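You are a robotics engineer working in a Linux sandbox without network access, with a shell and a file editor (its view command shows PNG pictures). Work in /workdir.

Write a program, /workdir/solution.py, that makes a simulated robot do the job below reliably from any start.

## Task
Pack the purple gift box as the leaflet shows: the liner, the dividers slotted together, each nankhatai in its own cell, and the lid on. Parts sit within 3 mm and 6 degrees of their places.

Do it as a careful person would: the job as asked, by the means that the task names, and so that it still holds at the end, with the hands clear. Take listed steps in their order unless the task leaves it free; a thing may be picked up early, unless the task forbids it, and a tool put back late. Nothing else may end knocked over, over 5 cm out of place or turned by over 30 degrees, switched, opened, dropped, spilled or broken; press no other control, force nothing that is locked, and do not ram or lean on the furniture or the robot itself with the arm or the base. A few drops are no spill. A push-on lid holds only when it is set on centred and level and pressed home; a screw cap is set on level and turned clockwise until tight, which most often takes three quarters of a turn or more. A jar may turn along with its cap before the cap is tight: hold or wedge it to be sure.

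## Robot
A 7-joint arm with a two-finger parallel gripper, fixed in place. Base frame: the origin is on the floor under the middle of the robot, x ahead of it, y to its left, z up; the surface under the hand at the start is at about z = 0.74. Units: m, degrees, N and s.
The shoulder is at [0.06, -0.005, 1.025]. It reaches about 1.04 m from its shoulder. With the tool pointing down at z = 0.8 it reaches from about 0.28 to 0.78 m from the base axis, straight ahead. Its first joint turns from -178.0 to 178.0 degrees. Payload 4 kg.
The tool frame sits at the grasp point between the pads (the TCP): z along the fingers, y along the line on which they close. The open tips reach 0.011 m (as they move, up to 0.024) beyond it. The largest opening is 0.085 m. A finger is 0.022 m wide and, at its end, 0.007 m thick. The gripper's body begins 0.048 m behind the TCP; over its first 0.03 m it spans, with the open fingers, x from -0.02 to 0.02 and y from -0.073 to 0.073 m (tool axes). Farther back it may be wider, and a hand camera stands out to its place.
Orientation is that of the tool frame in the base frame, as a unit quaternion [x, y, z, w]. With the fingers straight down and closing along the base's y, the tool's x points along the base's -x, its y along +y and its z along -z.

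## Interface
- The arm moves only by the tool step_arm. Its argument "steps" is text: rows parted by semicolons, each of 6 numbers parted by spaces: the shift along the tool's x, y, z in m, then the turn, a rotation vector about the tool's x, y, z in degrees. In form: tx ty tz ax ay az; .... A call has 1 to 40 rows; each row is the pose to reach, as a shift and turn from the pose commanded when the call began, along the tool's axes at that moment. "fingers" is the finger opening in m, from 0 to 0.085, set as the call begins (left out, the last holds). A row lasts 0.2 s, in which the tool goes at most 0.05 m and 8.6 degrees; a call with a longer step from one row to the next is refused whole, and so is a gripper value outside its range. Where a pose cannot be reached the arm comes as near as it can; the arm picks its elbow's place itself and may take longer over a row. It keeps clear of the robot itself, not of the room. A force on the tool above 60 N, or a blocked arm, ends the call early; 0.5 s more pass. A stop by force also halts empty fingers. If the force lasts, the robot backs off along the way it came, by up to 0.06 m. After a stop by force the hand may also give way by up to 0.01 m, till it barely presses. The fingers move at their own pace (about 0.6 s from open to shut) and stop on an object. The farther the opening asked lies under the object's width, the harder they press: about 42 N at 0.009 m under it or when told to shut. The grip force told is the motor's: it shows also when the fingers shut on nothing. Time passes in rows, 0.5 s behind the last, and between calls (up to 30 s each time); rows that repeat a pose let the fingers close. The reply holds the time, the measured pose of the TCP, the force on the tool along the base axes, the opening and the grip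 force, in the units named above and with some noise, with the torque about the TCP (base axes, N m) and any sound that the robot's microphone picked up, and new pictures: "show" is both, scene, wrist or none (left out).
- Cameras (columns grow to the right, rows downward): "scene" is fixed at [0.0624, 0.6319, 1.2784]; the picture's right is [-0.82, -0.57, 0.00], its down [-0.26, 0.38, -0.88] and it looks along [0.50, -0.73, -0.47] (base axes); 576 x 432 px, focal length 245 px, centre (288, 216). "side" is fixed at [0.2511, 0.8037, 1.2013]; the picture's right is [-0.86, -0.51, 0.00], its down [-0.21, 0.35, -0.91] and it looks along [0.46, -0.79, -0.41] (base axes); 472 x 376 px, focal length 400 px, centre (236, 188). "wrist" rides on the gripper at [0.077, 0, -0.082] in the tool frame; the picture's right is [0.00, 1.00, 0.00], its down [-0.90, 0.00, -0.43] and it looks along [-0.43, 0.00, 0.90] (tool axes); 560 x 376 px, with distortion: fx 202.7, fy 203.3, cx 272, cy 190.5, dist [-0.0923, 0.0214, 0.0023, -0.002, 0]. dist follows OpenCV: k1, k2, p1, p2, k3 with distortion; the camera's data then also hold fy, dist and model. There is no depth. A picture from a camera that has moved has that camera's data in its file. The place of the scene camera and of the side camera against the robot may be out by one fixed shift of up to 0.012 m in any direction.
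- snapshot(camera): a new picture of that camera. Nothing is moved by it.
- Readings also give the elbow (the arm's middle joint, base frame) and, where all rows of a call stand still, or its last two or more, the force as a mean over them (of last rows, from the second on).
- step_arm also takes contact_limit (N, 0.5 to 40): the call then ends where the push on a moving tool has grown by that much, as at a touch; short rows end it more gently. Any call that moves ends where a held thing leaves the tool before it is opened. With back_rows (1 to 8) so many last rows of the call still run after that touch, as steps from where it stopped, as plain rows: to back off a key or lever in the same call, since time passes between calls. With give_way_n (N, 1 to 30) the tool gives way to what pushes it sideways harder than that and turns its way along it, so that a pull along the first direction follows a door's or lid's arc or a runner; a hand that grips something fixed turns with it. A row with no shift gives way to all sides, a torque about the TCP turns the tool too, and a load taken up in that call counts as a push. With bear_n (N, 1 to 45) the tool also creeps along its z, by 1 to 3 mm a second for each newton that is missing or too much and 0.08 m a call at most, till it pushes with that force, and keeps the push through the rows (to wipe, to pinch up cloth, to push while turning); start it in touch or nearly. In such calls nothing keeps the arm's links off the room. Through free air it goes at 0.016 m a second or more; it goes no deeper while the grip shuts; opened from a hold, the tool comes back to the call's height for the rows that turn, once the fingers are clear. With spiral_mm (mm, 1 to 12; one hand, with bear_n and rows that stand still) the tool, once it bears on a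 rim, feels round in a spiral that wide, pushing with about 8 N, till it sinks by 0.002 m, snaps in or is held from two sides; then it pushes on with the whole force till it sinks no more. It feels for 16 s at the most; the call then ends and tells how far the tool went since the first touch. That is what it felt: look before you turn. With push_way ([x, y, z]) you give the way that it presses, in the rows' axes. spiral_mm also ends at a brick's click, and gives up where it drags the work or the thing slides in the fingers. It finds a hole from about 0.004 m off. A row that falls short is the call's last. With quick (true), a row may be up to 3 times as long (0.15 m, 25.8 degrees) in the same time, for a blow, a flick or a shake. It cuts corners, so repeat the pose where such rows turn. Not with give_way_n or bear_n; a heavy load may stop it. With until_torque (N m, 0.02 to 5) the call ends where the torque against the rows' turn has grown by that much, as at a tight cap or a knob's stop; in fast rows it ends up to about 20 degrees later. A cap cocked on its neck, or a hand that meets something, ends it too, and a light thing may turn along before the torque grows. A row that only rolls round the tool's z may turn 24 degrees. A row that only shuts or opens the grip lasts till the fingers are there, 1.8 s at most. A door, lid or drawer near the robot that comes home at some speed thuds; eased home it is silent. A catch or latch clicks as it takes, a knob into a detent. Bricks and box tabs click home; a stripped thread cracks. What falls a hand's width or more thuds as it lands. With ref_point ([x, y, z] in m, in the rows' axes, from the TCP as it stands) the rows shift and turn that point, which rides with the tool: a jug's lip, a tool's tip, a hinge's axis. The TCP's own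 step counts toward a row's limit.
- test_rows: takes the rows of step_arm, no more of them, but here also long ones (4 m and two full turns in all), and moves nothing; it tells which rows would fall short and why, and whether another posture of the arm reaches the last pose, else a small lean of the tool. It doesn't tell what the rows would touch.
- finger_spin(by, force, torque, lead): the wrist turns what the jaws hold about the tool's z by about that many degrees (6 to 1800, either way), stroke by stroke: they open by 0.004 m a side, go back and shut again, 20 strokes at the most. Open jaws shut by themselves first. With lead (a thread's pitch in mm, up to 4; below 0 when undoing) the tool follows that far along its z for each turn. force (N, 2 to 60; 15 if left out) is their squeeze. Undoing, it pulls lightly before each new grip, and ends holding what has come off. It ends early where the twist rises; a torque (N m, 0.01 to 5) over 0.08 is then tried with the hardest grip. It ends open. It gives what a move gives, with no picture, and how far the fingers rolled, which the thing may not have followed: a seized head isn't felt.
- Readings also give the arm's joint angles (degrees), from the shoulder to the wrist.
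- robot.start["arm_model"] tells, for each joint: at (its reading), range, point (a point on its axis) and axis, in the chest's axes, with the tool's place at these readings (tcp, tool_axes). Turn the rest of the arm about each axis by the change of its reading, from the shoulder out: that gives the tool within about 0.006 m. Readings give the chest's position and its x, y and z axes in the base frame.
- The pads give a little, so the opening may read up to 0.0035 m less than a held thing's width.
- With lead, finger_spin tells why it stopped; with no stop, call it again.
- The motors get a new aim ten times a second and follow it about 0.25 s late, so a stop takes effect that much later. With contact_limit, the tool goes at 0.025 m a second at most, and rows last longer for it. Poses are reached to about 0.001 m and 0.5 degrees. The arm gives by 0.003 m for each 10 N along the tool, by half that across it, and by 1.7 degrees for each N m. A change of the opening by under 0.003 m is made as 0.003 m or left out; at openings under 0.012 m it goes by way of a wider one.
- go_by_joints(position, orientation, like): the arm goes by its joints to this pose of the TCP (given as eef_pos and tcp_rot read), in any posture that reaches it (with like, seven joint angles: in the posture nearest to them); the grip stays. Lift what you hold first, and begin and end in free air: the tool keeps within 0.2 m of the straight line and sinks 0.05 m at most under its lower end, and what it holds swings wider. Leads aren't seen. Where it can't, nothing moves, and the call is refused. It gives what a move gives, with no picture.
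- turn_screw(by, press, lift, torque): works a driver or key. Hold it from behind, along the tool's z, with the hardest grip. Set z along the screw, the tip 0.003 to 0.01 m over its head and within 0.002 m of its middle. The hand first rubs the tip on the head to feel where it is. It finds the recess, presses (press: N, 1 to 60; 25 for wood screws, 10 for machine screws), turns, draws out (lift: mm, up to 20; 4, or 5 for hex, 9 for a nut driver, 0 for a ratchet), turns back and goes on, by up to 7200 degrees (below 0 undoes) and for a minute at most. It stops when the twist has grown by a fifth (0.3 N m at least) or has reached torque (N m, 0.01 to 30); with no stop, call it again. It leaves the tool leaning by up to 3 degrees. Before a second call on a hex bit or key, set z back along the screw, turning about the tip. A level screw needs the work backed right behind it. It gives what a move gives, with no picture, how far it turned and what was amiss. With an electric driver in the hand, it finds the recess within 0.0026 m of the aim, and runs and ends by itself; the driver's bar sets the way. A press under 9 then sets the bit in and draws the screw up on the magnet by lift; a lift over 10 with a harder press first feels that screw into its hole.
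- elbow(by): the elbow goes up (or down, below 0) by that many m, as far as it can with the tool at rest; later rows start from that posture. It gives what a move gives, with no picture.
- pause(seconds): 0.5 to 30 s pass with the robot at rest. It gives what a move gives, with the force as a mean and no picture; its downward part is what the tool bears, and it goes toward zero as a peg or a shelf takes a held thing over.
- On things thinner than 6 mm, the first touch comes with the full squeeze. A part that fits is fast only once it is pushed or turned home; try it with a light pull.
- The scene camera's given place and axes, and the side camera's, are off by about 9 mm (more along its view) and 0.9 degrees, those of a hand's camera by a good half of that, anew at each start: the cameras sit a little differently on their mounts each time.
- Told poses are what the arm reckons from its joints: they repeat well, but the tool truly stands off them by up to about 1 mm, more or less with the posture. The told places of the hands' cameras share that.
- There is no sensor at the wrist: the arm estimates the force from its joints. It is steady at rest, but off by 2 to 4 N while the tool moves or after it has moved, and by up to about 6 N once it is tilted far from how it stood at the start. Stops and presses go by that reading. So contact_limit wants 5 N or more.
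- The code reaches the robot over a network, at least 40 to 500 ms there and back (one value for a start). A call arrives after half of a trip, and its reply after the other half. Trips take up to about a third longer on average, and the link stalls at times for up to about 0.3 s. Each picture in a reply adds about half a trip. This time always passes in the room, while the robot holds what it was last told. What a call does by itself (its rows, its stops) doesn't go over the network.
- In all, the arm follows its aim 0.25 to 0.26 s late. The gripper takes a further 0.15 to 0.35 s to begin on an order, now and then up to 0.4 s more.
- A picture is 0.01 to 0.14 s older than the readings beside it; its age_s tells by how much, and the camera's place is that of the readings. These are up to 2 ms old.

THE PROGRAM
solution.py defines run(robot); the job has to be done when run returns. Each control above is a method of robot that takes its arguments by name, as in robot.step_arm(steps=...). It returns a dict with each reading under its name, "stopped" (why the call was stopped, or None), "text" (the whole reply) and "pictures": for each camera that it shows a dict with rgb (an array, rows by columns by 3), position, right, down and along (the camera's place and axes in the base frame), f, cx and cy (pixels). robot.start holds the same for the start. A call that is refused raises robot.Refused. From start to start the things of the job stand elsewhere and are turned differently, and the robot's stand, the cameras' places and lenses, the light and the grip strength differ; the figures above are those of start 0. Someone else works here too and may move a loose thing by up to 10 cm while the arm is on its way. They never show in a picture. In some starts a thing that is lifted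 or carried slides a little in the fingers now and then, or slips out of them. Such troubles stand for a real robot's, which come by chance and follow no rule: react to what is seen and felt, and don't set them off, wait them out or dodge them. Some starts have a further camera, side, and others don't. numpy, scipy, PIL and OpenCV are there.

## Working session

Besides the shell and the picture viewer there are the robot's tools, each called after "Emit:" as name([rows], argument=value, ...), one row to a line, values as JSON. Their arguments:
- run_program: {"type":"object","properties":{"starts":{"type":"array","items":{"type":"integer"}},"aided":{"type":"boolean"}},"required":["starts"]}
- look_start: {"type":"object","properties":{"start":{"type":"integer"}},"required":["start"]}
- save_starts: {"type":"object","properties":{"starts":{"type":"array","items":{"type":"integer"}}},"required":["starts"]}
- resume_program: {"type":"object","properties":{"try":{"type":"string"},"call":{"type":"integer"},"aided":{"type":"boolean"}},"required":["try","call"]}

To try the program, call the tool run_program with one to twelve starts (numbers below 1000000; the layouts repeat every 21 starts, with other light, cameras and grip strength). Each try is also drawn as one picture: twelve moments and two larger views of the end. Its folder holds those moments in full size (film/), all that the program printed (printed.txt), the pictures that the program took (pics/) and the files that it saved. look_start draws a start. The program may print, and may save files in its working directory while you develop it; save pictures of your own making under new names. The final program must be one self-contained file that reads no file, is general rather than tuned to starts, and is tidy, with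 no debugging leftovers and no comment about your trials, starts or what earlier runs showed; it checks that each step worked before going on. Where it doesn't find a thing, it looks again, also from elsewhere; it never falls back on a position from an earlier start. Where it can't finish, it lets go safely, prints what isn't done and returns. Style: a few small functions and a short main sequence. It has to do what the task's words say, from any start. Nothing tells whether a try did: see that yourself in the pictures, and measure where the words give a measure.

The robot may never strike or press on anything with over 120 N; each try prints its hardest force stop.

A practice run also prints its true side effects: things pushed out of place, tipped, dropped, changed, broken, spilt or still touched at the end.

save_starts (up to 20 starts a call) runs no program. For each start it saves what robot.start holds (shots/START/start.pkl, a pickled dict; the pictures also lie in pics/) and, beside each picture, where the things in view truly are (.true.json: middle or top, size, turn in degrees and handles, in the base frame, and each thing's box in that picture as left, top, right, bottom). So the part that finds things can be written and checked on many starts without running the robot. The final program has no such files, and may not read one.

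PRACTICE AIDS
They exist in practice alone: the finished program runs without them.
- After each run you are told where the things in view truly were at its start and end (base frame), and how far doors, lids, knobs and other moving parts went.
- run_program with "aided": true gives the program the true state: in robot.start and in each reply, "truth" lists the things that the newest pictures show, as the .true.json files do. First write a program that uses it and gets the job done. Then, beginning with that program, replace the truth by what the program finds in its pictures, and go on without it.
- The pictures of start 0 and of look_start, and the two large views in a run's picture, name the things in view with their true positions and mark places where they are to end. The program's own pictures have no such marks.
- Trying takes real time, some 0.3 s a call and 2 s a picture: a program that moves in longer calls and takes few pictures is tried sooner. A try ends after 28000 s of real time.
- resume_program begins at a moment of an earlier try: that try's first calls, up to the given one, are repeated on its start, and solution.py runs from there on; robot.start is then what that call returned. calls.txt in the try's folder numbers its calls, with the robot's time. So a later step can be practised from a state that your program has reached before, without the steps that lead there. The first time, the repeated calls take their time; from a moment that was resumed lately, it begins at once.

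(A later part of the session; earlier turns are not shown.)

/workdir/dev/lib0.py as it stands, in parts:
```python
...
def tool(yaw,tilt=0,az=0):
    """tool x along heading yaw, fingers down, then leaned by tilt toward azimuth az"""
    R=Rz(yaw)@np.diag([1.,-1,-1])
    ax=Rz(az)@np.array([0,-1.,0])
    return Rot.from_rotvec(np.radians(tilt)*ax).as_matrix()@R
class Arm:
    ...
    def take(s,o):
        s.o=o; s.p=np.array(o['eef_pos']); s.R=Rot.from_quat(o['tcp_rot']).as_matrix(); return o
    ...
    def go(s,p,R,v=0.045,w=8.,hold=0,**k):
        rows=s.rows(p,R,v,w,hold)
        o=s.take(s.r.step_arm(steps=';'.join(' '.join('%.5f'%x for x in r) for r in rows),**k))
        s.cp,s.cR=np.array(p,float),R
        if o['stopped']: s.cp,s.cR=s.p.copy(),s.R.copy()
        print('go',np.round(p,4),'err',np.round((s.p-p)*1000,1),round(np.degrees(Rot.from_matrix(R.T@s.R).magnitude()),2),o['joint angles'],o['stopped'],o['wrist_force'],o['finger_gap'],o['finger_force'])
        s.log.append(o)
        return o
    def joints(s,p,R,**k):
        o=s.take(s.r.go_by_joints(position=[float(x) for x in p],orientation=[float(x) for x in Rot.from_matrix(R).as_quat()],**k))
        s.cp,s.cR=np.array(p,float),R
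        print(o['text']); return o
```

View /workdir/v/a.png

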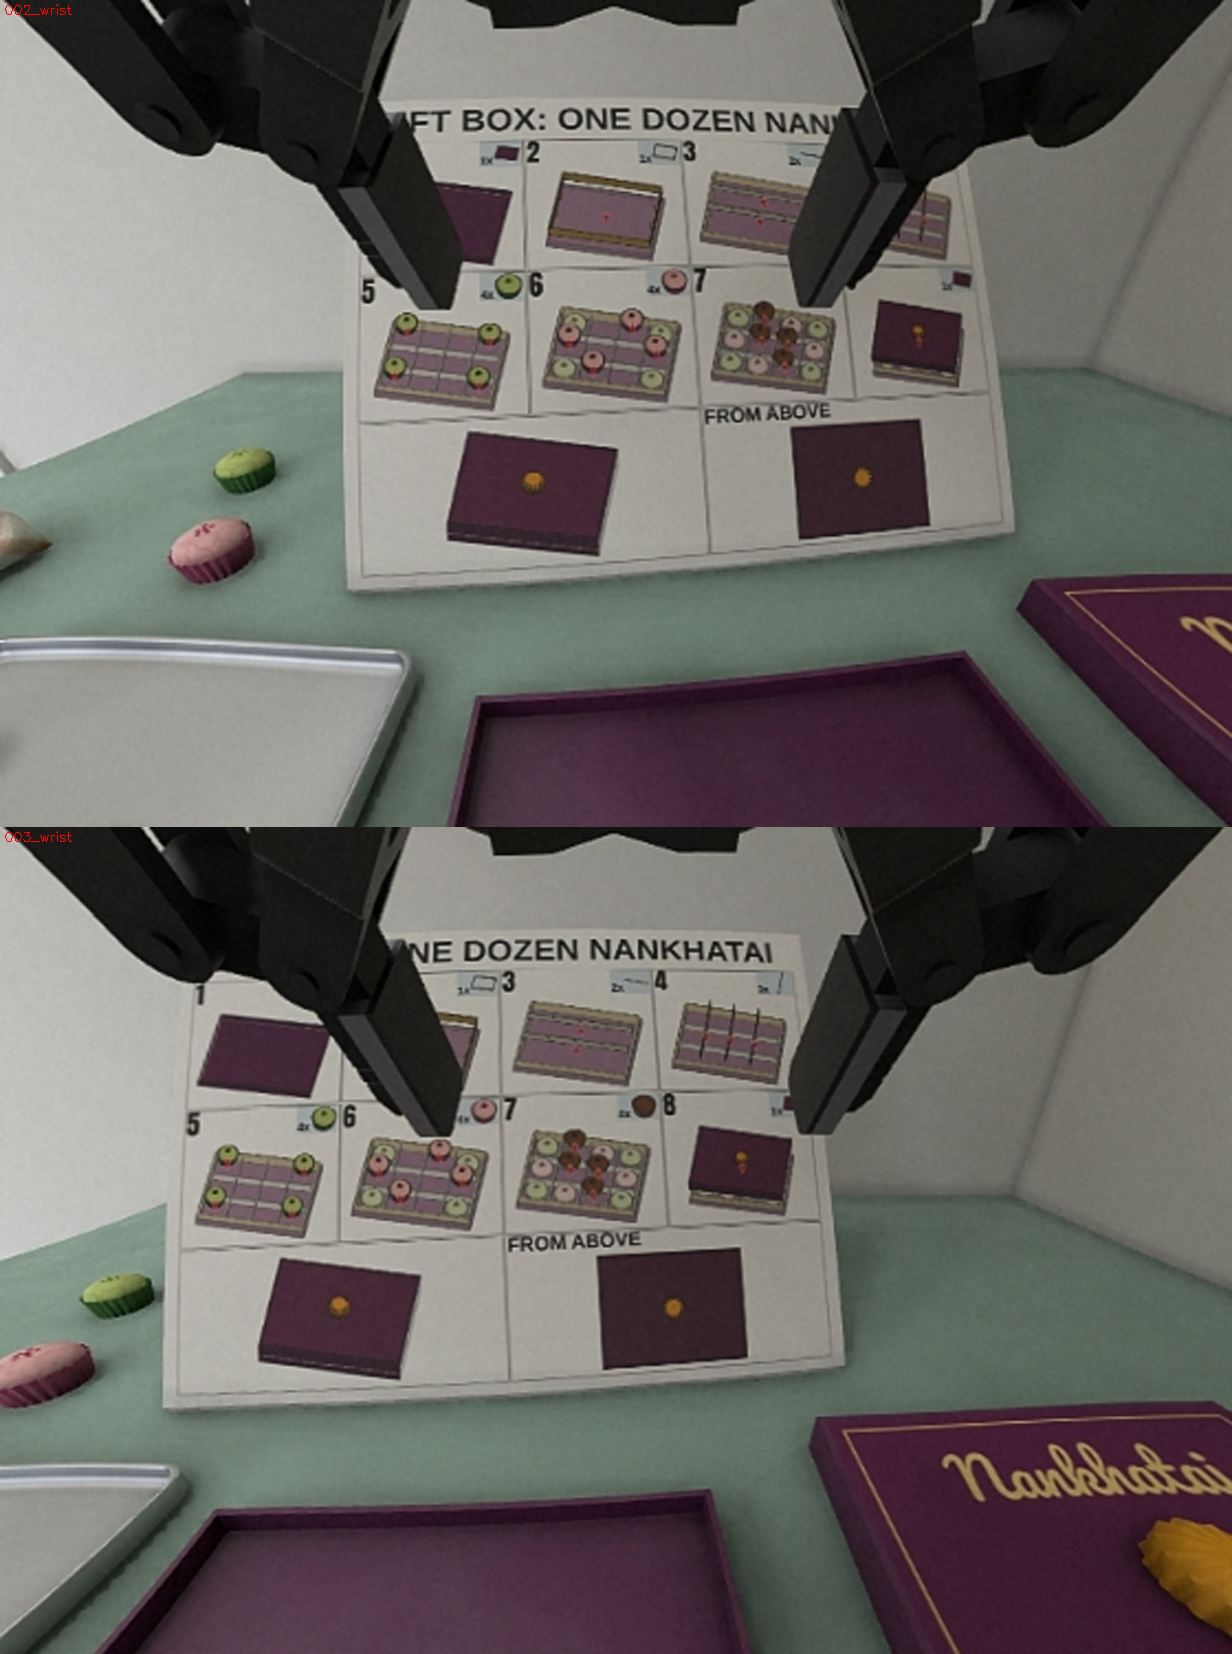

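View /workdir/v/b.png

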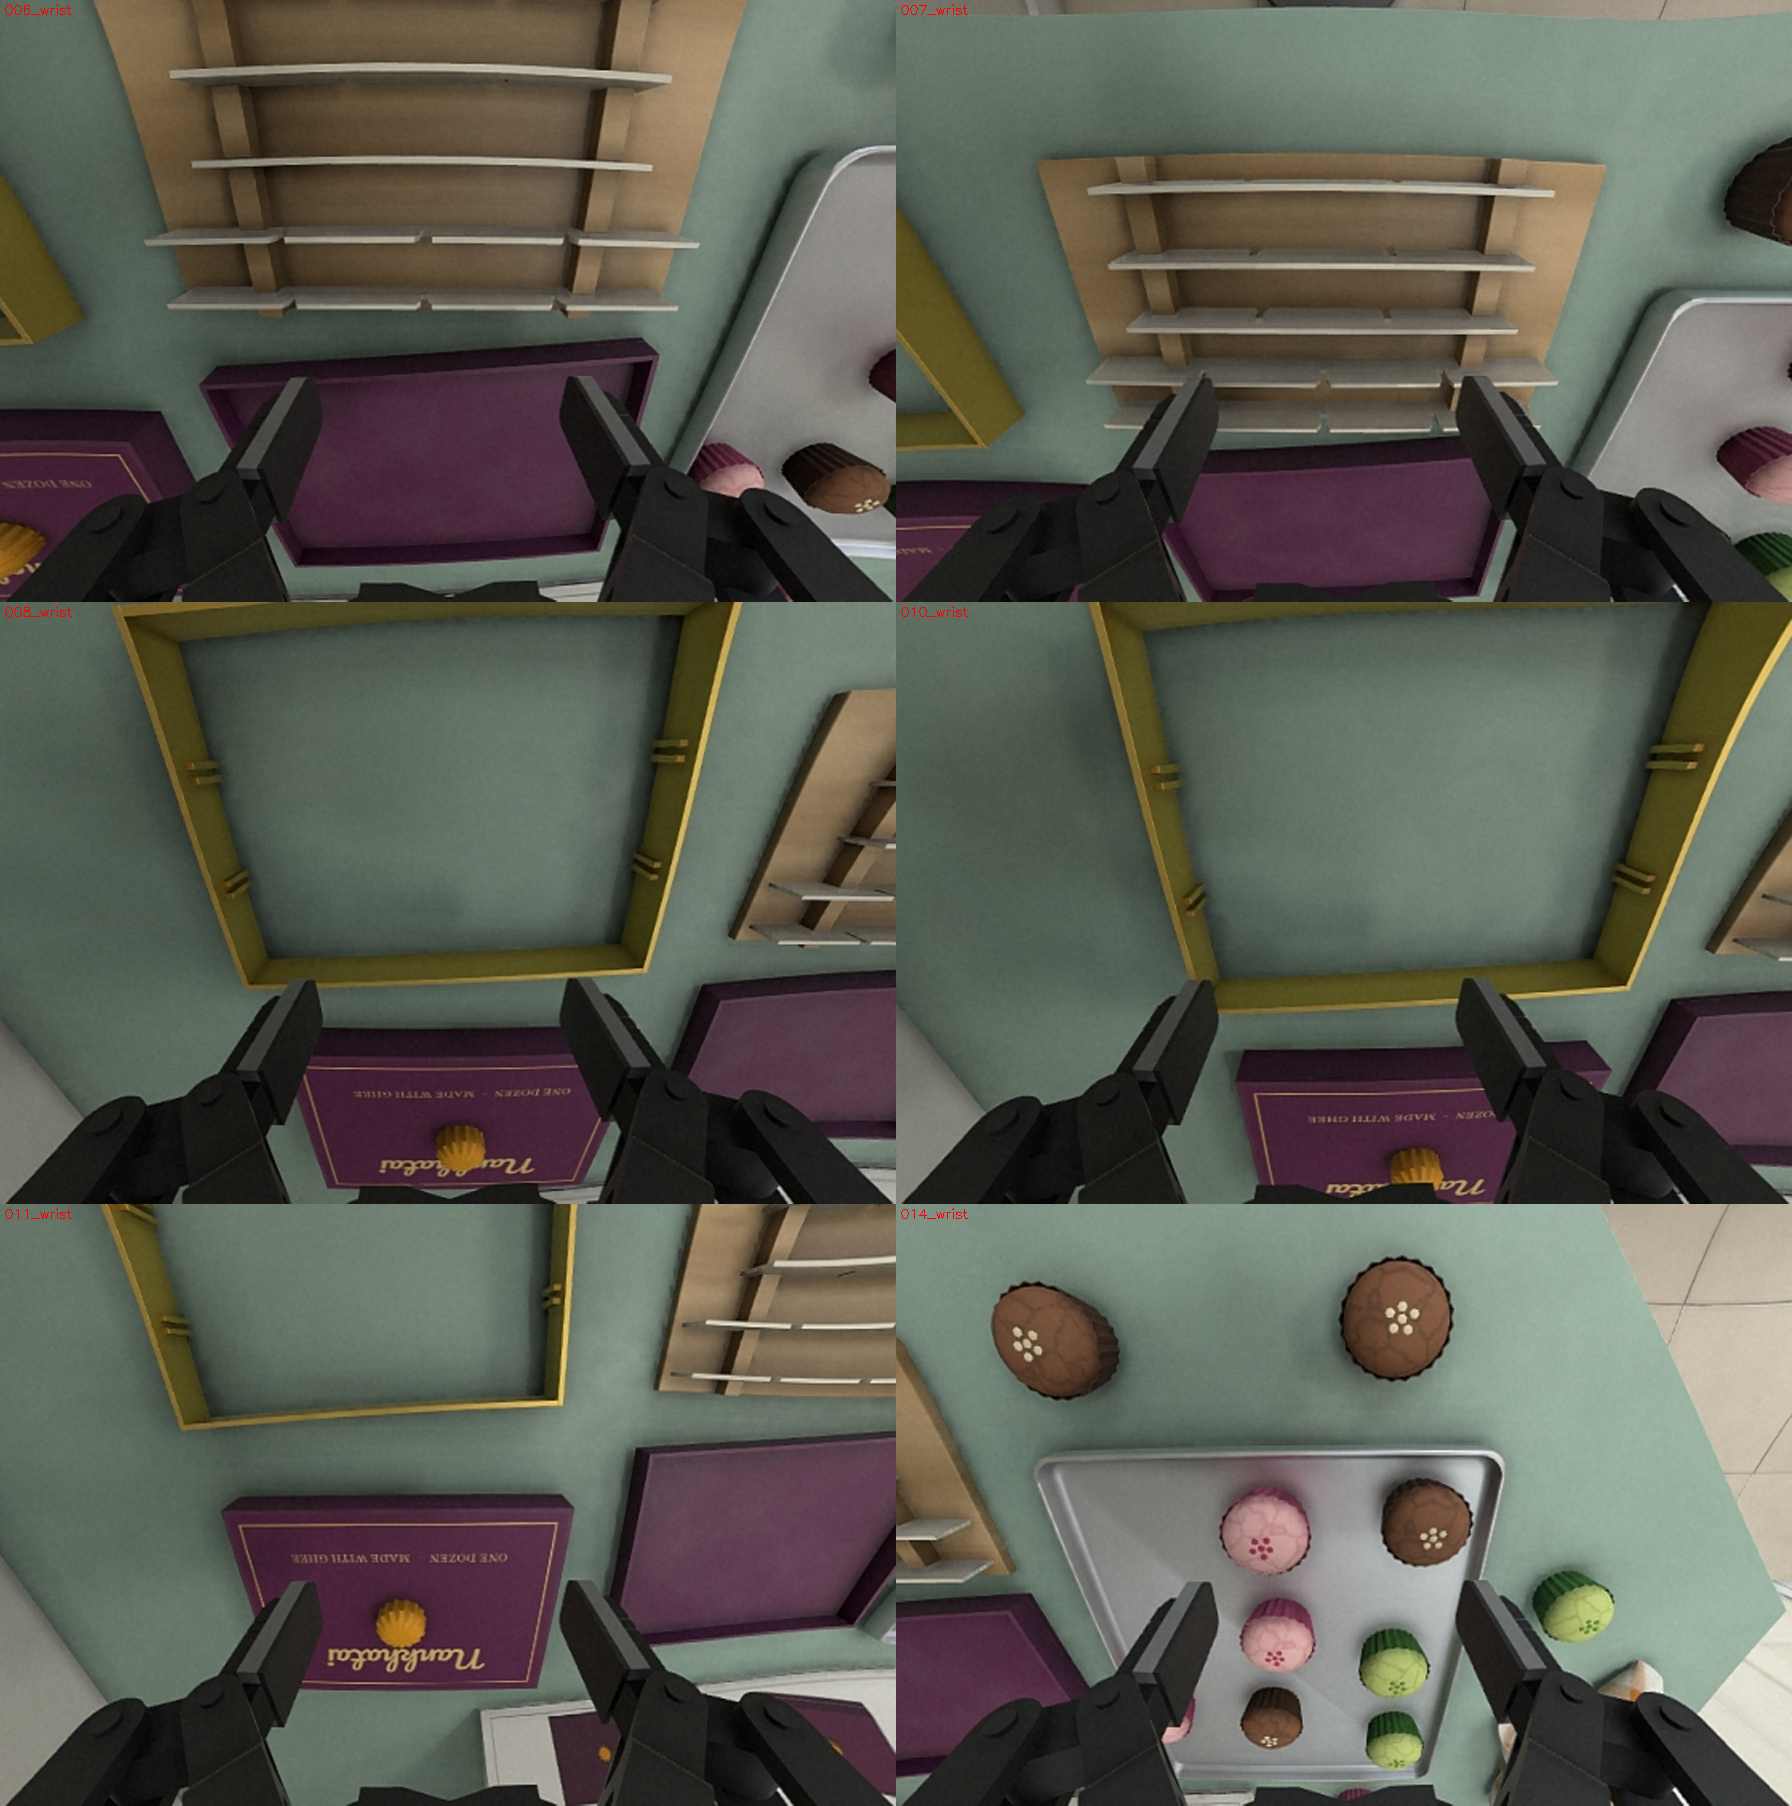

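```bash
cd /workdir; python3 - <<'E'
import pickle
for s in range(20):
    d=pickle.load(open(f'shots/{s}/start.pkl','rb')); w=d['pictures']['wrist']
    print(s,d['eef_pos'],d['tcp_rot'],d['joint angles'],d['chest position'],d['arm_model']['point'][1],w['rgb'].shape,w['f'],w['fy'],w['cx'],w['cy'],w['dist'][:2])
E
python3 - <<'E'
import re
s=open('/workdir/dev/lib0.py').read()
s=s.replace("if o['stopped']:","if o['stopped'] or 'out of reach' in o['text']:").replace("s.log.append(o)","s.log.append({k:v for k,v in o.items() if k!='truth'})")
open('/workdir/dev/lib0.py','w').write(s)
E
cat dev/lib0.py > solution.py; cat >> solution.py <<'E'
def run(robot):
    a=Arm(robot)
    a.joints([0.55,0.0,0.98],tool(0,0,0),like=[0,30,0,80,0,70,-10])
    pics=[]
    def shot(n):
        o=robot.snapshot(camera='wrist'); a.take(o) if 'eef_pos' in o else None
        pics.append((n,o['pictures']['wrist'],a.o['eef_pos'],a.o['tcp_rot'],a.o['finger_gap'],a.o['joint angles']))
    for i in range(3):
        print(a.take(robot.pause(seconds=0.5))['eef_pos'],a.o['tcp_rot'])
    print(robot.snapshot(camera='wrist').keys())
    for y in (-120,-60,0,60,120):
        a.go([0.66,-0.05,0.90],tool(y,0,0),hold=2); shot('cal')
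    for p,y,t,az in [([0.7,-0.0,0.85],0,25,0),([0.7,-0.15,0.90],0,25,-60),([0.7,0.05,0.90],0,25,70),([0.6,-0.25,0.85],-30,15,0),([0.62,-0.2,0.83],-100,0,0),([0.54,0,0.80],0,0,0),([0.56,0,0.80],90,0,0)]:
        a.go(p,tool(y,t,az),hold=2); shot('cal')
        print('  settle',np.round((a.take(robot.pause(seconds=1.5))['eef_pos']-np.array(p))*1000,1),np.round(Rot.from_matrix(a.cR.T@a.R).as_rotvec(degrees=True),2))
    a.go([0.45,0.3,0.95],tool(30,0,0))
    a.go([0.42,0.5,0.98],tool(30,0,0),hold=2,fingers=0.042)
    g=[(robot.snapshot(camera='side')['pictures']['side'],a.p,a.R)]
    a.go([0.42,0.5,0.98],tool(120,0,0),hold=2)
    g.append((robot.snapshot(camera='side')['pictures']['side'],a.p,a.R))
    # grip test
    a.go([0.584,0.26,0.86],tool(0,0,0),fingers=0.06)
    a.go([0.584,0.26,0.78],tool(0,0,0),hold=2); shot('cake')
    for w in (0.044,0.043,0.042,0.041,0.040,0.039):
        a.go(a.cp,a.cR,hold=5,fingers=w); print('   asked',w,a.o['finger_gap'],a.o['finger_force'])
        a.go(a.cp,a.cR,hold=3,fingers=0.055)
    a.go(a.cp,a.cR,hold=5,fingers=0.041); shot('cake')
    a.go(a.cp+[0,0,0.06],a.cR,hold=2); shot('cake')
    a.go(a.cp-[0,0,0.06],a.cR,hold=2)
    a.go(a.cp,a.cR,hold=3,fingers=0.055)
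    a.go(a.cp+[0,0,0.06],a.cR)
    a.go([0.5,-0.16,0.84],tool(0,0,0),fingers=0.0)
    a.go([0.5,-0.16,0.775],tool(0,0,0),hold=2); shot('shut')
    o=a.go([0.5,-0.16,0.755],tool(0,0,0),v=0.001,contact_limit=6); print(o['text'])
    print(robot.pause(seconds=1)['text'])
    a.go([0.5,-0.16,0.85],tool(0,0,0),hold=3)
    pickle.dump((pics,g),open('data.pkl','wb'))
E
```

```text
0 [0.432, 0.1571, 1.0378] [0.0, 1.0, 0.0, 0.0] [-4.2, 17.4, -36.0, 91.0, 10.5, 75.0, 146.8] [0.0, -0.0001, 1.0248] [0.0596, -0.0054, 0.0] (376, 560, 3) 202.7 203.3 272.0 190.5 [-0.0923  0.0214]
1 [0.4814, 0.2524, 1.0485] [0.0, 1.0, 0.0, 0.001] [16.4, 27.4, -24.2, 72.6, 11.1, 82.2, 140.3] [0.0001, 0.0002, 1.0248] [0.0615, -0.0052, 0.0] (376, 560, 3) 202.7 203.3 272.0 190.5 [-0.0923  0.0214]
2 [0.1989, 0.3789, 1.0586] [0.001, 1.0, 0.0, 0.0] [69.5, 13.2, -0.3, 89.0, 0.1, 77.8, 110.2] [0.0, 0.0, 1.0248] [0.065, -0.0019, 0.0] (376, 560, 3) 202.7 203.3 272.0 190.5 [-0.0923  0.0214]
3 [0.4365, 0.2858, 1.0007] [-0.001, 1.0, -0.001, 0.0] [26.3, 25.6, -16.6, 83.2, 7.5, 72.3, 136.4] [-0.0, -0.0, 1.0249] [0.0624, -0.0048, 0.0] (376, 560, 3) 202.7 203.3 272.0 190.5 [-0.0923  0.0214]
4 [0.406, -0.2816, 0.9868] [0.0, 1.0, 0.0, 0.0] [-29.0, 21.7, 14.6, 91.1, -5.8, 67.9, -135.1] [-0.0, 0.0, 1.0248] [0.0574, -0.0047, 0.0] (376, 560, 3) 202.7 203.3 272.0 190.5 [-0.0923  0.0214]
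5 [0.4531, 0.0581, 1.0792] [0.0, 1.0, 0.0, 0.001] [-38.1, 25.1, -70.4, 85.4, 23.6, 85.9, 147.9] [-0.0001, 0.0, 1.0249] [0.0567, -0.0042, 0.0] (376, 560, 3) 202.7 203.3 272.0 190.5 [-0.0923  0.0214]
6 [0.3615, -0.2376, 0.9753] [0.0, 1.0, 0.0, 0.0] [-25.1, 14.6, 16.8, 103.8, -4.7, 62.3, -136.4] [-0.0, 0.0002, 1.0249] [0.0577, -0.0049, 0.0] (376, 560, 3) 202.7 203.3 272.0 190.5 [-0.0923  0.0214]
7 [0.4297, 0.163, 1.0753] [0.0, 1.0, 0.001, 0.0] [0.0, 15.4, -31.3, 85.5, 8.0, 81.3, 148.3] [-0.0, -0.0001, 1.0247] [0.06, -0.0054, 0.0] (376, 560, 3) 202.7 203.3 272.0 190.5 [-0.0923  0.0214]
8 [0.4576, -0.0453, 1.0728] [0.0, 1.0, 0.0, 0.0] [120.8, -43.8, 79.0, 89.0, 43.4, 98.3, 141.9] [0.0001, 0.0002, 1.025] [0.0646, 0.0028, 0.0] (376, 560, 3) 202.7 203.3 272.0 190.5 [-0.0923  0.0214]
9 [0.062, 0.4557, 1.0165] [0.001, 1.0, 0.0, 0.0] [87.9, 21.6, -2.4, 85.1, 1.0, 73.3, 89.5] [-0.0, 0.0, 1.0249] [0.0654, -0.0002, 0.0] (376, 560, 3) 202.7 203.3 272.0 190.5 [-0.0923  0.0214]
10 [0.5043, -0.3117, 0.9848] [-0.001, 1.0, 0.0, 0.001] [-21.6, 35.4, 25.1, 70.7, -14.7, 76.9, -134.0] [-0.0001, 0.0, 1.0248] [0.058, -0.005, 0.0] (376, 560, 3) 202.7 203.3 272.0 190.5 [-0.0923  0.0214]
11 [0.3716, 0.2711, 1.0189] [-0.001, 1.0, 0.0, 0.0] [31.3, 16.5, -12.6, 92.5, 3.7, 71.3, 135.5] [0.0001, 0.0, 1.0248] [0.0628, -0.0046, 0.0] (376, 560, 3) 202.7 203.3 272.0 190.5 [-0.0923  0.0214]
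12 [0.4512, 0.089, 1.0845] [0.0, 1.0, 0.0, 0.001] [-33.3, 26.2, -71.5, 83.9, 24.8, 87.4, 142.5] [-0.0, -0.0, 1.0248] [0.057, -0.0045, 0.0] (376, 560, 3) 202.7 203.3 272.0 190.5 [-0.0923  0.0214]
13 [0.4798, 0.2549, 1.0149] [0.0, 1.0, 0.001, -0.001] [15.4, 28.8, -25.9, 77.2, 12.4, 76.8, 138.6] [0.0, 0.0, 1.0249] [0.0614, -0.0052, 0.0] (376, 560, 3) 202.7 203.3 272.0 190.5 [-0.0923  0.0214]
14 [0.5365, -0.0853, 1.0283] [0.001, 1.0, 0.0, 0.0] [14.9, 28.0, 41.2, 78.8, -18.3, 79.9, -154.0] [0.0001, -0.0, 1.0248] [0.0614, -0.0052, 0.0] (376, 560, 3) 202.7 203.3 272.0 190.5 [-0.0923  0.0214]
15 [0.4375, -0.0957, 1.0768] [0.0, 1.0, 0.0, 0.0] [17.7, 12.1, 40.5, 89.6, -7.9, 81.2, -156.6] [0.0001, 0.0001, 1.0246] [0.0616, -0.0051, 0.0] (376, 560, 3) 202.7 203.3 272.0 190.5 [-0.0923  0.0214]
16 [0.4984, -0.2177, 1.0597] [-0.002, 1.0, -0.001, 0.001] [-6.0, 26.6, 34.3, 72.9, -14.7, 84.7, -141.0] [-0.0001, -0.0, 1.0248] [0.0594, -0.0053, 0.0] (376, 560, 3) 202.7 203.3 272.0 190.5 [-0.0923  0.0214]
17 [0.3773, 0.3327, 0.9962] [0.0, 1.0, 0.0, 0.0] [41.0, 23.3, -7.6, 86.7, 3.2, 70.2, 130.9] [0.0, 0.0, 1.0247] [0.0635, -0.0041, 0.0] (376, 560, 3) 202.7 203.3 272.0 190.5 [-0.0923  0.0214]
18 [0.4798, 0.2606, 0.9976] [-0.001, 1.0, 0.0, 0.0] [19.3, 29.0, -20.1, 79.0, 10.0, 73.7, 140.1] [0.0001, 0.0, 1.0249] [0.0618, -0.0051, 0.0] (376, 560, 3) 202.7 203.3 272.0 190.5 [-0.0923  0.0214]
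19 [0.5429, -0.0284, 1.0047] [-0.001, 1.0, -0.001, 0.002] [23.4, 29.3, 43.7, 82.2, -20.3, 76.4, -158.7] [-0.0001, -0.0001, 1.0249] [0.0621, -0.0049, 0.0] (376, 560, 3) 202.7 203.3 272.0 190.5 [-0.0923  0.0214]
```

Emit:
run_program(starts=[0])

```text
start 0: the program ran to its end; ended at 119 s after 69 calls; force stops 0; side effects: none; picture: runs/003_start0/film.png
truly, at the start (base frame, m): gift box middle [0.728, -0.001, 0.748], turned -85.0 degrees; gold liner middle [0.55, -0.29, 0.752], turned -87.0 degrees; long divider middle [0.608, -0.007, 0.755], turned -90.0 degrees; long divider middle [0.582, -0.007, 0.755], turned -90.0 degrees; short divider middle [0.556, -0.007, 0.755], turned -90.0 degrees; short divider middle [0.53, -0.006, 0.755], turned -90.0 degrees; short divider middle [0.504, -0.006, 0.755], turned -90.0 degrees; pistachio nankhatai middle [0.98, 0.367, 0.754], turned 56.0 degrees; pistachio nankhatai middle [0.677, 0.327, 0.758], turned 120.0 degrees; pistachio nankhatai middle [0.761, 0.335, 0.758], turned -176.0 degrees; pistachio nankhatai middle [0.639, 0.432, 0.754], turned -171.0 degrees; rose nankhatai middle [0.584, 0.26, 0.758], turned -90.0 degrees; rose nankhatai middle [0.652, 0.26, 0.758], turned -90.0 degrees; rose nankhatai middle [0.728, 0.173, 0.758], turned -35.0 degrees; rose nankhatai middle [0.889, 0.313, 0.754], turned -59.0 degrees; cocoa nankhatai middle [0.58, 0.334, 0.758], turned 20.0 degrees
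truly, at the end (base frame, m): gift box middle [0.728, -0.001, 0.748], turned -85.0 degrees; gold liner middle [0.55, -0.29, 0.752], turned -87.0 degrees; long divider middle [0.608, -0.007, 0.755], turned -90.0 degrees; long divider middle [0.582, -0.007, 0.755], turned -90.0 degrees; short divider middle [0.556, -0.007, 0.755], turned -90.0 degrees; short divider middle [0.53, -0.006, 0.755], turned -90.0 degrees; short divider middle [0.504, -0.006, 0.755], turned -90.0 degrees; pistachio nankhatai middle [0.98, 0.367, 0.754], turned 56.0 degrees; pistachio nankhatai middle [0.677, 0.327, 0.758], turned 120.0 degrees; pistachio nankhatai middle [0.761, 0.335, 0.758], turned -176.0 degrees; pistachio nankhatai middle [0.639, 0.432, 0.754], turned -171.0 degrees; rose nankhatai middle [0.584, 0.26, 0.758], turned -90.0 degrees; rose nankhatai middle [0.652, 0.26, 0.758], turned -90.0 degrees; rose nankhatai middle [0.728, 0.173, 0.758], turned -35.0 degrees; rose nankhatai middle [0.889, 0.313, 0.754], turned -59.0 degrees; cocoa nankhatai middle [0.58, 0.334, 0.758], turned 20.0 degrees
4 0.26  0.78 ] err [0.1 0.2 0.1] 0.11 [28.1, 52.7, 3.5, 74.6, -3.4, 52.9, -24.0] None [0.0, 1.0, 0.8] 0.0411 7.1
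   asked 0.039 0.0411 7.1
go [0.584 0.26  0.78 ] err [0.1 0.2 0.1] 0.11 [28.1, 52.7, 3.5, 74.6, -3.4, 52.9, -24.0] None [0.1, 1.0, 0.4] 0.0556 0.1
go [0.584 0.26  0.78 ] err [0.1 0.2 0.1] 0.11 [28.1, 52.7, 3.5, 74.6, -3.4, 52.9, -24.0] None [0.1, 1.0, 0.4] 0.042 0.3
go [0.584 0.26  0.84 ] err [0.1 0.  0.3] 0.11 [28.1, 47.9, 3.6, 72.1, -3.1, 60.1, -24.2] None [0.1, 1.5, -0.8] 0.042 0.7
go [0.584 0.26  0.78 ] err [-0.5 -0.3 -0.1] 0.16 [28.0, 52.6, 3.4, 74.7, -3.4, 52.8, -24.0] None [0.6, 0.9, -0.9] 0.0417 0.9
go [0.584 0.26  0.78 ] err [-0.5 -0.3  0. ] 0.16 [28.0, 52.6, 3.4, 74.7, -3.4, 52.8, -24.0] None [0.7, 1.0, -0.7] 0.0556 0.0
go [0.584 0.26  0.84 ] err [-0.5 -0.1  0.6] 0.11 [28.1, 47.8, 3.6, 72.1, -3.0, 60.1, -24.3] None [1.5, 0.3, -0.9] 0.0556 0.1
go [ 0.5  -0.16  0.84] err [-0.5 -0.1 -0.2] 0.38 [-19.3, 35.2, 1.6, 99.1, -1.7, 45.8, 21.9] None [1.6, 1.5, -1.7] 0.0 32.3
go [ 0.5   -0.16   0.775] err [-0.5  0.3 -0.2] 0.16 [-19.2, 42.0, 1.5, 101.7, -1.8, 36.4, 21.9] None [0.2, 1.6, -0.8] 0.0 32.0
go [ 0.5   -0.16   0.755] err [-0.1  0.1  8.8] 0.16 [-19.2, 43.3, 1.4, 101.9, -1.9, 35.0, 21.9] stopped in row 15: the force on the tool changed by as much as was asked; the commanded pose now lies on the row's line, as far along as the tool got [0.8, 0.5, 1.8] 0.0 31.7
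time: 115.4
eef_pos: [0.4999, -0.1599, 0.7638]
tcp_rot: [1.0, 0.001, 0.0, -0.001]
wrist_force: [0.8, 0.5, 1.8]
ft_torque: [-0.02, 0.18, 0.03]
finger_gap: 0.0
finger_force: 31.7
joint angles: [-19.2, 43.3, 1.4, 101.9, -1.9, 35.0, 21.9]
elbow: [0.331, -0.1001, 1.3311]
joints allow a turn about the tool's z of: [250.0, -210.0]
chest position: [0.0, -0.0001, 1.0248]
chest axes: [[1.0, 0.0, 0.0], [0.0, 1.0, 0.0], [0.0, 0.0, 1.0]]
stopped in row 15: the force on the tool changed by as much as was asked; the commanded pose now lies on the row's line, as far along as the tool got
time: 117.0
eef_pos: [0.5001, -0.1599, 0.7639]
tcp_rot: [1.0, 0.001, 0.0, -0.001]
wrist_force: [1.0, 0.5, 1.6]
mean force: [0.97, 0.48, 1.63]
ft_torque: [-0.01, 0.19, 0.02]
finger_gap: 0.0
finger_force: 31.4
joint angles: [-19.2, 43.3, 1.4, 101.9, -1.9, 34.9, 21.9]
elbow: [0.331, -0.1001, 1.3311]
chest position: [0.0, -0.0001, 1.0248]
chest axes: [[1.0, 0.0, 0.0], [0.0, 1.0, 0.0], [0.0, 0.0, 1.0]]
go [ 0.5  -0.16  0.85] err [-0.8  0.2 -0.3] 0.16 [-19.1, 34.2, 1.7, 98.6, -1.4, 47.3, 21.5] None [0.6, 0.7, -0.4] 0.0 32.0
```

```bash
cd /workdir; grep -E "settle|asked|^\[|dict_keys" runs/003_start0/printed.txt | cut -c1-200; grep "^go" runs/003_start0/printed.txt | head -13 | cut -c1-150; python3 - <<'E'
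import pickle,cv2,numpy as np
pics,g=pickle.load(open('runs/003_start0/data.pkl','rb'))
ims=[]
for p,tp,R in g:
    im=cv2.resize(p['rgb'][:,:,::-1],None,fx=2,fy=2,interpolation=cv2.INTER_CUBIC)
    def pr(X):
        d=tp+R@np.array(X)-p['position']; z=d@p['along']; return (int(2*(p['cx']+p['f']*d@p['right']/z)),int(2*(p['cy']+p['f']*d@p['down']/z)))
    for z in np.arange(-0.2,0.03,0.02):
        for x in np.arange(-0.08,0.121,0.02):
            cv2.circle(im,pr([x,0,z]),2 if abs(x)>1e-6 and abs(z)>1e-6 else 3,(0,0,255) if abs(x)>1e-6 and abs(z)>1e-6 else (0,255,0),-1)
    ims.append(im)
cv2.imwrite('v/a.png',np.hstack(ims))
ims=[p[1]['rgb'][:,:,::-1] for p in pics if p[0]!='cal']
cv2.imwrite('v/b.png',cv2.resize(np.vstack([np.hstack(ims[:2]),np.hstack(ims[2:4])]),None,fx=1.4,fy=1.4,interpolation=cv2.INTER_CUBIC))
E
```

```text
[0.5503, -0.0002, 0.9797] [1.0, -0.001, 0.0, 0.0]
[0.5503, -0.0002, 0.9796] [1.0, -0.001, 0.0, 0.0]
[0.5503, -0.0002, 0.9796] [1.0, -0.001, 0.0, 0.0]
dict_keys(['stopped', 'text', 'taken', 'pictures'])
  settle [ 0.3 -0.1  0.4] [ 0.09 -0.18  0.14]
  settle [ 0.1 -0.1  0.2] [0.18 0.08 0.03]
  settle [-0.5  0.  -0.3] [ 0.19 -0.    0.01]
  settle [-0.2 -0.3  0.3] [-0.23 -0.07  0.01]
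  settle [0.1 0.  0.3] [-0.16  0.01  0.14]
  settle [-0.1 -0.4  0.4] [ 0.   -0.11  0.11]
  settle [ 0.2 -0.3 -0.3] [-0.08 -0.24  0.16]
   asked 0.044 0.0444 0.0
   asked 0.043 0.0435 0.1
   asked 0.042 0.0423 0.2
   asked 0.041 0.042 0.7
   asked 0.04 0.0417 4.3
   asked 0.039 0.0411 7.1
go [ 0.5   -0.16   0.755] err [-0.1  0.1  8.8] 0.16 [-19.2, 43.3, 1.4, 101.9, -1.9, 35.0, 21.9] stopped in row 15: the force on the tool changed by as much as was asked; the commanded pose now lies on
stopped in row 15: the force on the tool changed by as much as was asked; the commanded pose now lies on the row's line, as far along as the tool got
go [ 0.66 -0.05  0.9 ] err [-0.4 -0.6  0.1] 0.15 [6.7, 47.8, 25.3, 63.4, -19.3, 72.8, -103.0] None [-0.4, 0.4, 0.2] 0.0852 0.0
go [ 0.66 -0.05  0.9 ] err [-0.2 -0.5 -0.3] 0.26 [0.5, 46.8, 11.5, 62.9, -8.7, 71.3, -49.7] None [0.5, 0.0, -1.2] 0.0852 0.0
go [ 0.66 -0.05  0.9 ] err [-0.1 -0.2 -0.1] 0.11 [-6.0, 46.7, -2.4, 62.8, 2.0, 70.6, 3.6] None [1.9, 0.0, -0.9] 0.0852 0.1
go [ 0.66 -0.05  0.9 ] err [-0.2  0.2  0.3] 0.3 [-12.2, 47.6, -16.2, 62.7, 12.7, 71.1, 56.8] None [-0.7, 0.7, -1.4] 0.0852 0.1
go [ 0.66 -0.05  0.9 ] err [0.1 0.2 0.1] 0.15 [-18.0, 49.9, -29.7, 62.3, 23.3, 73.0, 110.6] None [0.6, -0.6, 0.5] 0.0852 0.1
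go [ 0.7  -0.    0.85] err [ 0.3 -0.1  0.4] 0.24 [2.0, 41.1, 3.5, 91.0, -6.2, 23.3, 5.3] None [1.5, -1.6, 0.4] 0.0852 0.0
go [ 0.7  -0.15  0.9 ] err [ 0.2 -0.1  0.3] 0.2 [6.8, 45.4, 20.6, 73.1, 7.1, 48.4, 2.0] None [0.2, 2.0, 0.5] 0.0852 0.0
go [0.7  0.05 0.9 ] err [-0.6  0.2 -0.2] 0.22 [-10.2, 48.1, -6.3, 65.9, -22.4, 61.8, 16.2] None [0.0, -0.4, -1.2] 0.0852 0.2
go [ 0.6  -0.25  0.85] err [-0.4 -0.6  0.3] 0.24 [-23.8, 40.9, 7.9, 87.2, -19.0, 40.5, 12.5] None [1.7, -0.3, 0.1] 0.0852 0.2
go [ 0.62 -0.2   0.83] err [ 0.1 -0.1  0.1] 0.28 [-4.4, 52.6, 31.9, 70.4, -27.6, 64.7, -62.4] None [1.5, 0.0, -1.1] 0.0852 0.0
go [0.54 0.   0.8 ] err [-0.1 -0.3  0.5] 0.16 [3.3, 40.3, 5.4, 98.4, -5.3, 41.7, 4.7] None [0.4, 0.2, -1.4] 0.0852 0.0
go [0.56 0.   0.8 ] err [ 0.2 -0.3 -0.3] 0.3 [-11.1, 43.9, -17.8, 93.7, 17.7, 45.1, 75.3] None [0.6, -0.6, -0.1] 0.0852 0.2
go [0.45 0.3  0.95] err [ 0.  -0.7 -1. ] 0.26 [33.8, 29.6, -5.7, 85.6, 3.2, 64.9, -9.9] None [0.5, 0.9, 0.7] 0.0852 0.0
```

View /workdir/v/a.png

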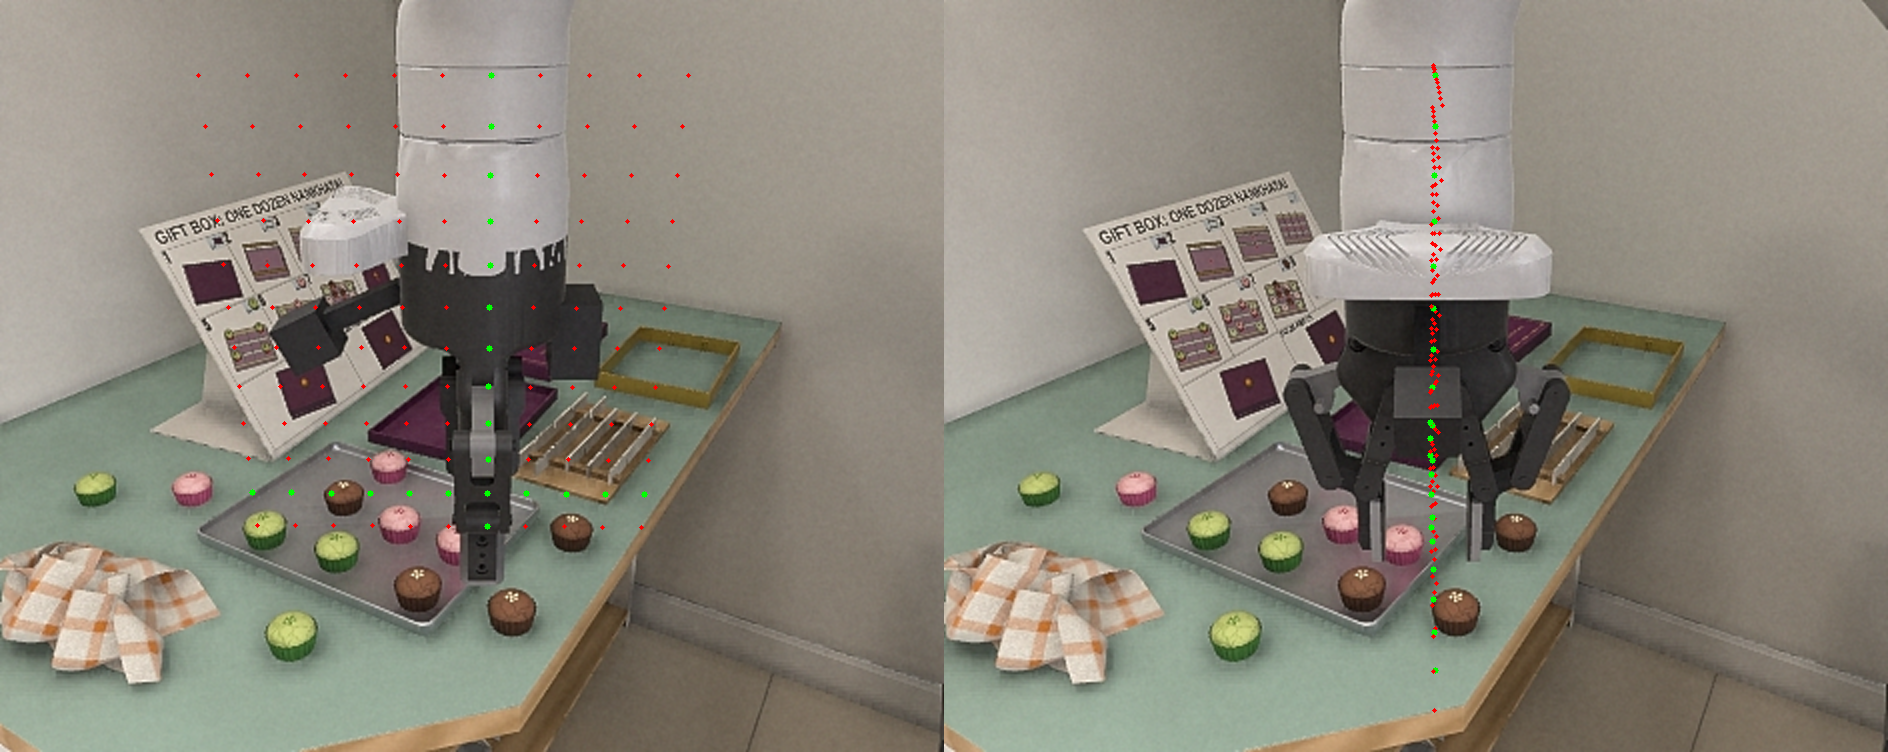

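View /workdir/v/b.png

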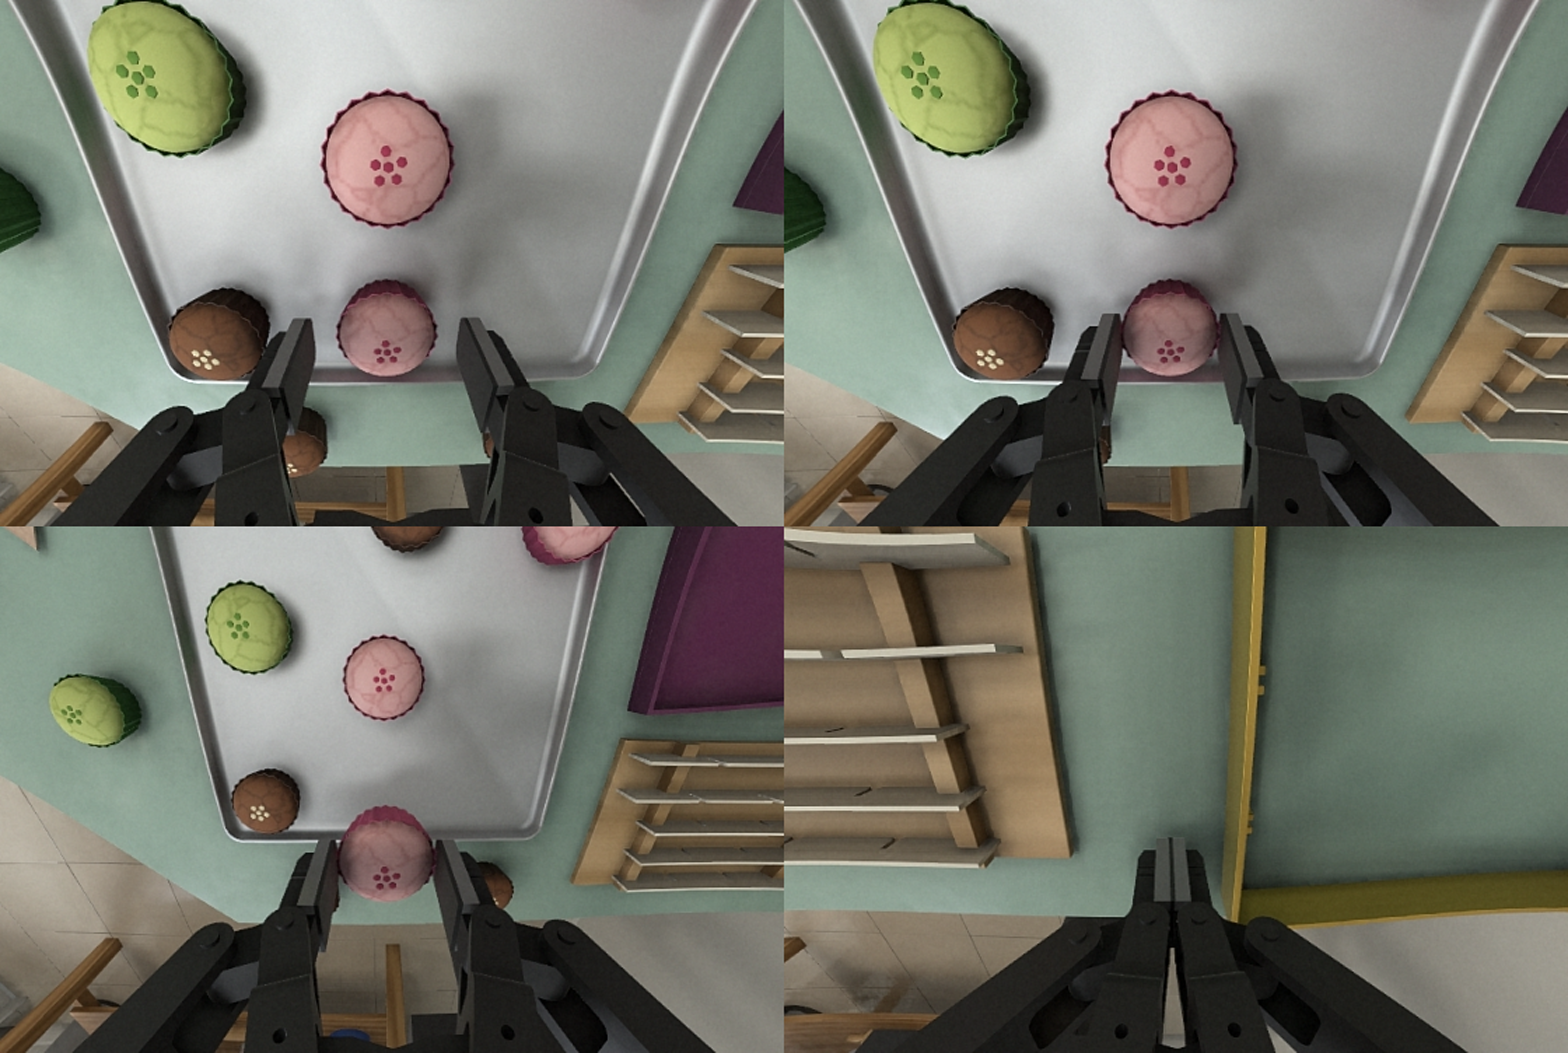

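```bash
cd /workdir; python3 - <<'E'
import pickle,numpy as np,cv2
from scipy.spatial.transform import Rotation as Rot
np.set_printoptions(precision=4,suppress=True,linewidth=150)
def mount(p,pos,q):
    R=Rot.from_quat(q).as_matrix(); C=np.c_[p['right'],p['down'],p['along']]
    return np.r_[R.T@(p['position']-np.array(pos)),Rot.from_matrix(R.T@C).as_euler('zxy',degrees=True)]
for s in range(0,20,3):
    d=pickle.load(open(f'shots/{s}/start.pkl','rb')); print(s,mount(d['pictures']['wrist'],d['eef_pos'],d['tcp_rot']))
pics,g=pickle.load(open('runs/003_start0/data.pkl','rb'))
for n,p,pos,q,gap,j in pics[:8]: print(mount(p,pos,q))
for i in (5,8): cv2.imwrite(f'v/c{i}.png',pics[i][1]['rgb'][:,:,::-1])
a=pics[5][1]['rgb'][:,:,::-1];b=pics[8][1]['rgb'][:,:,::-1]; c=pics[-1][1]['rgb'][:,:,::-1]; d=pics[10][1]['rgb'][:,:,::-1]
z=lambda im,x,y:cv2.resize(im[y:y+90,x:x+130],None,fx=5,fy=5,interpolation=cv2.INTER_NEAREST)
cv2.imwrite('v/a.png',np.vstack([np.hstack([z(a,90,70),z(b,130,60)]),np.hstack([z(c,270,70),z(d,200,20)])]))
E
```

```text
0 [  0.0767   0.0003  -0.0816  89.9038  -0.0097 -25.4939]
3 [  0.0779   0.0002  -0.0817  90.0419  -0.0272 -25.5094]
6 [  0.0767   0.0005  -0.0817  89.9248  -0.0804 -25.4606]
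9 [  0.0761  -0.0001  -0.0816  89.9938  -0.0637 -25.5066]
12 [  0.0758  -0.0003  -0.0818  89.9757   0.0002 -25.4025]
15 [  0.0768  -0.0011  -0.0818  90.0301   0.0553 -25.6067]
18 [  0.0778  -0.0001  -0.0816  90.1215  -0.0335 -25.4992]
[  0.076   -0.      -0.0817  89.9784  -0.0628 -25.479 ]
[  0.0763  -0.0007  -0.0817  89.9696   0.0147 -25.4991]
[  0.0774  -0.0008  -0.0817  89.9592  -0.0128 -25.4734]
[  0.0777  -0.0002  -0.0815  89.8945  -0.1121 -25.5342]
[  0.0777   0.0004  -0.0814  89.9714  -0.0744 -25.6049]
[  0.077   -0.0009  -0.0814  89.8854  -0.0861 -25.5091]
[  0.0772  -0.0004  -0.0818  89.9455  -0.0499 -25.3931]
[  0.0771  -0.0005  -0.0817  90.0623  -0.046  -25.4876]
```

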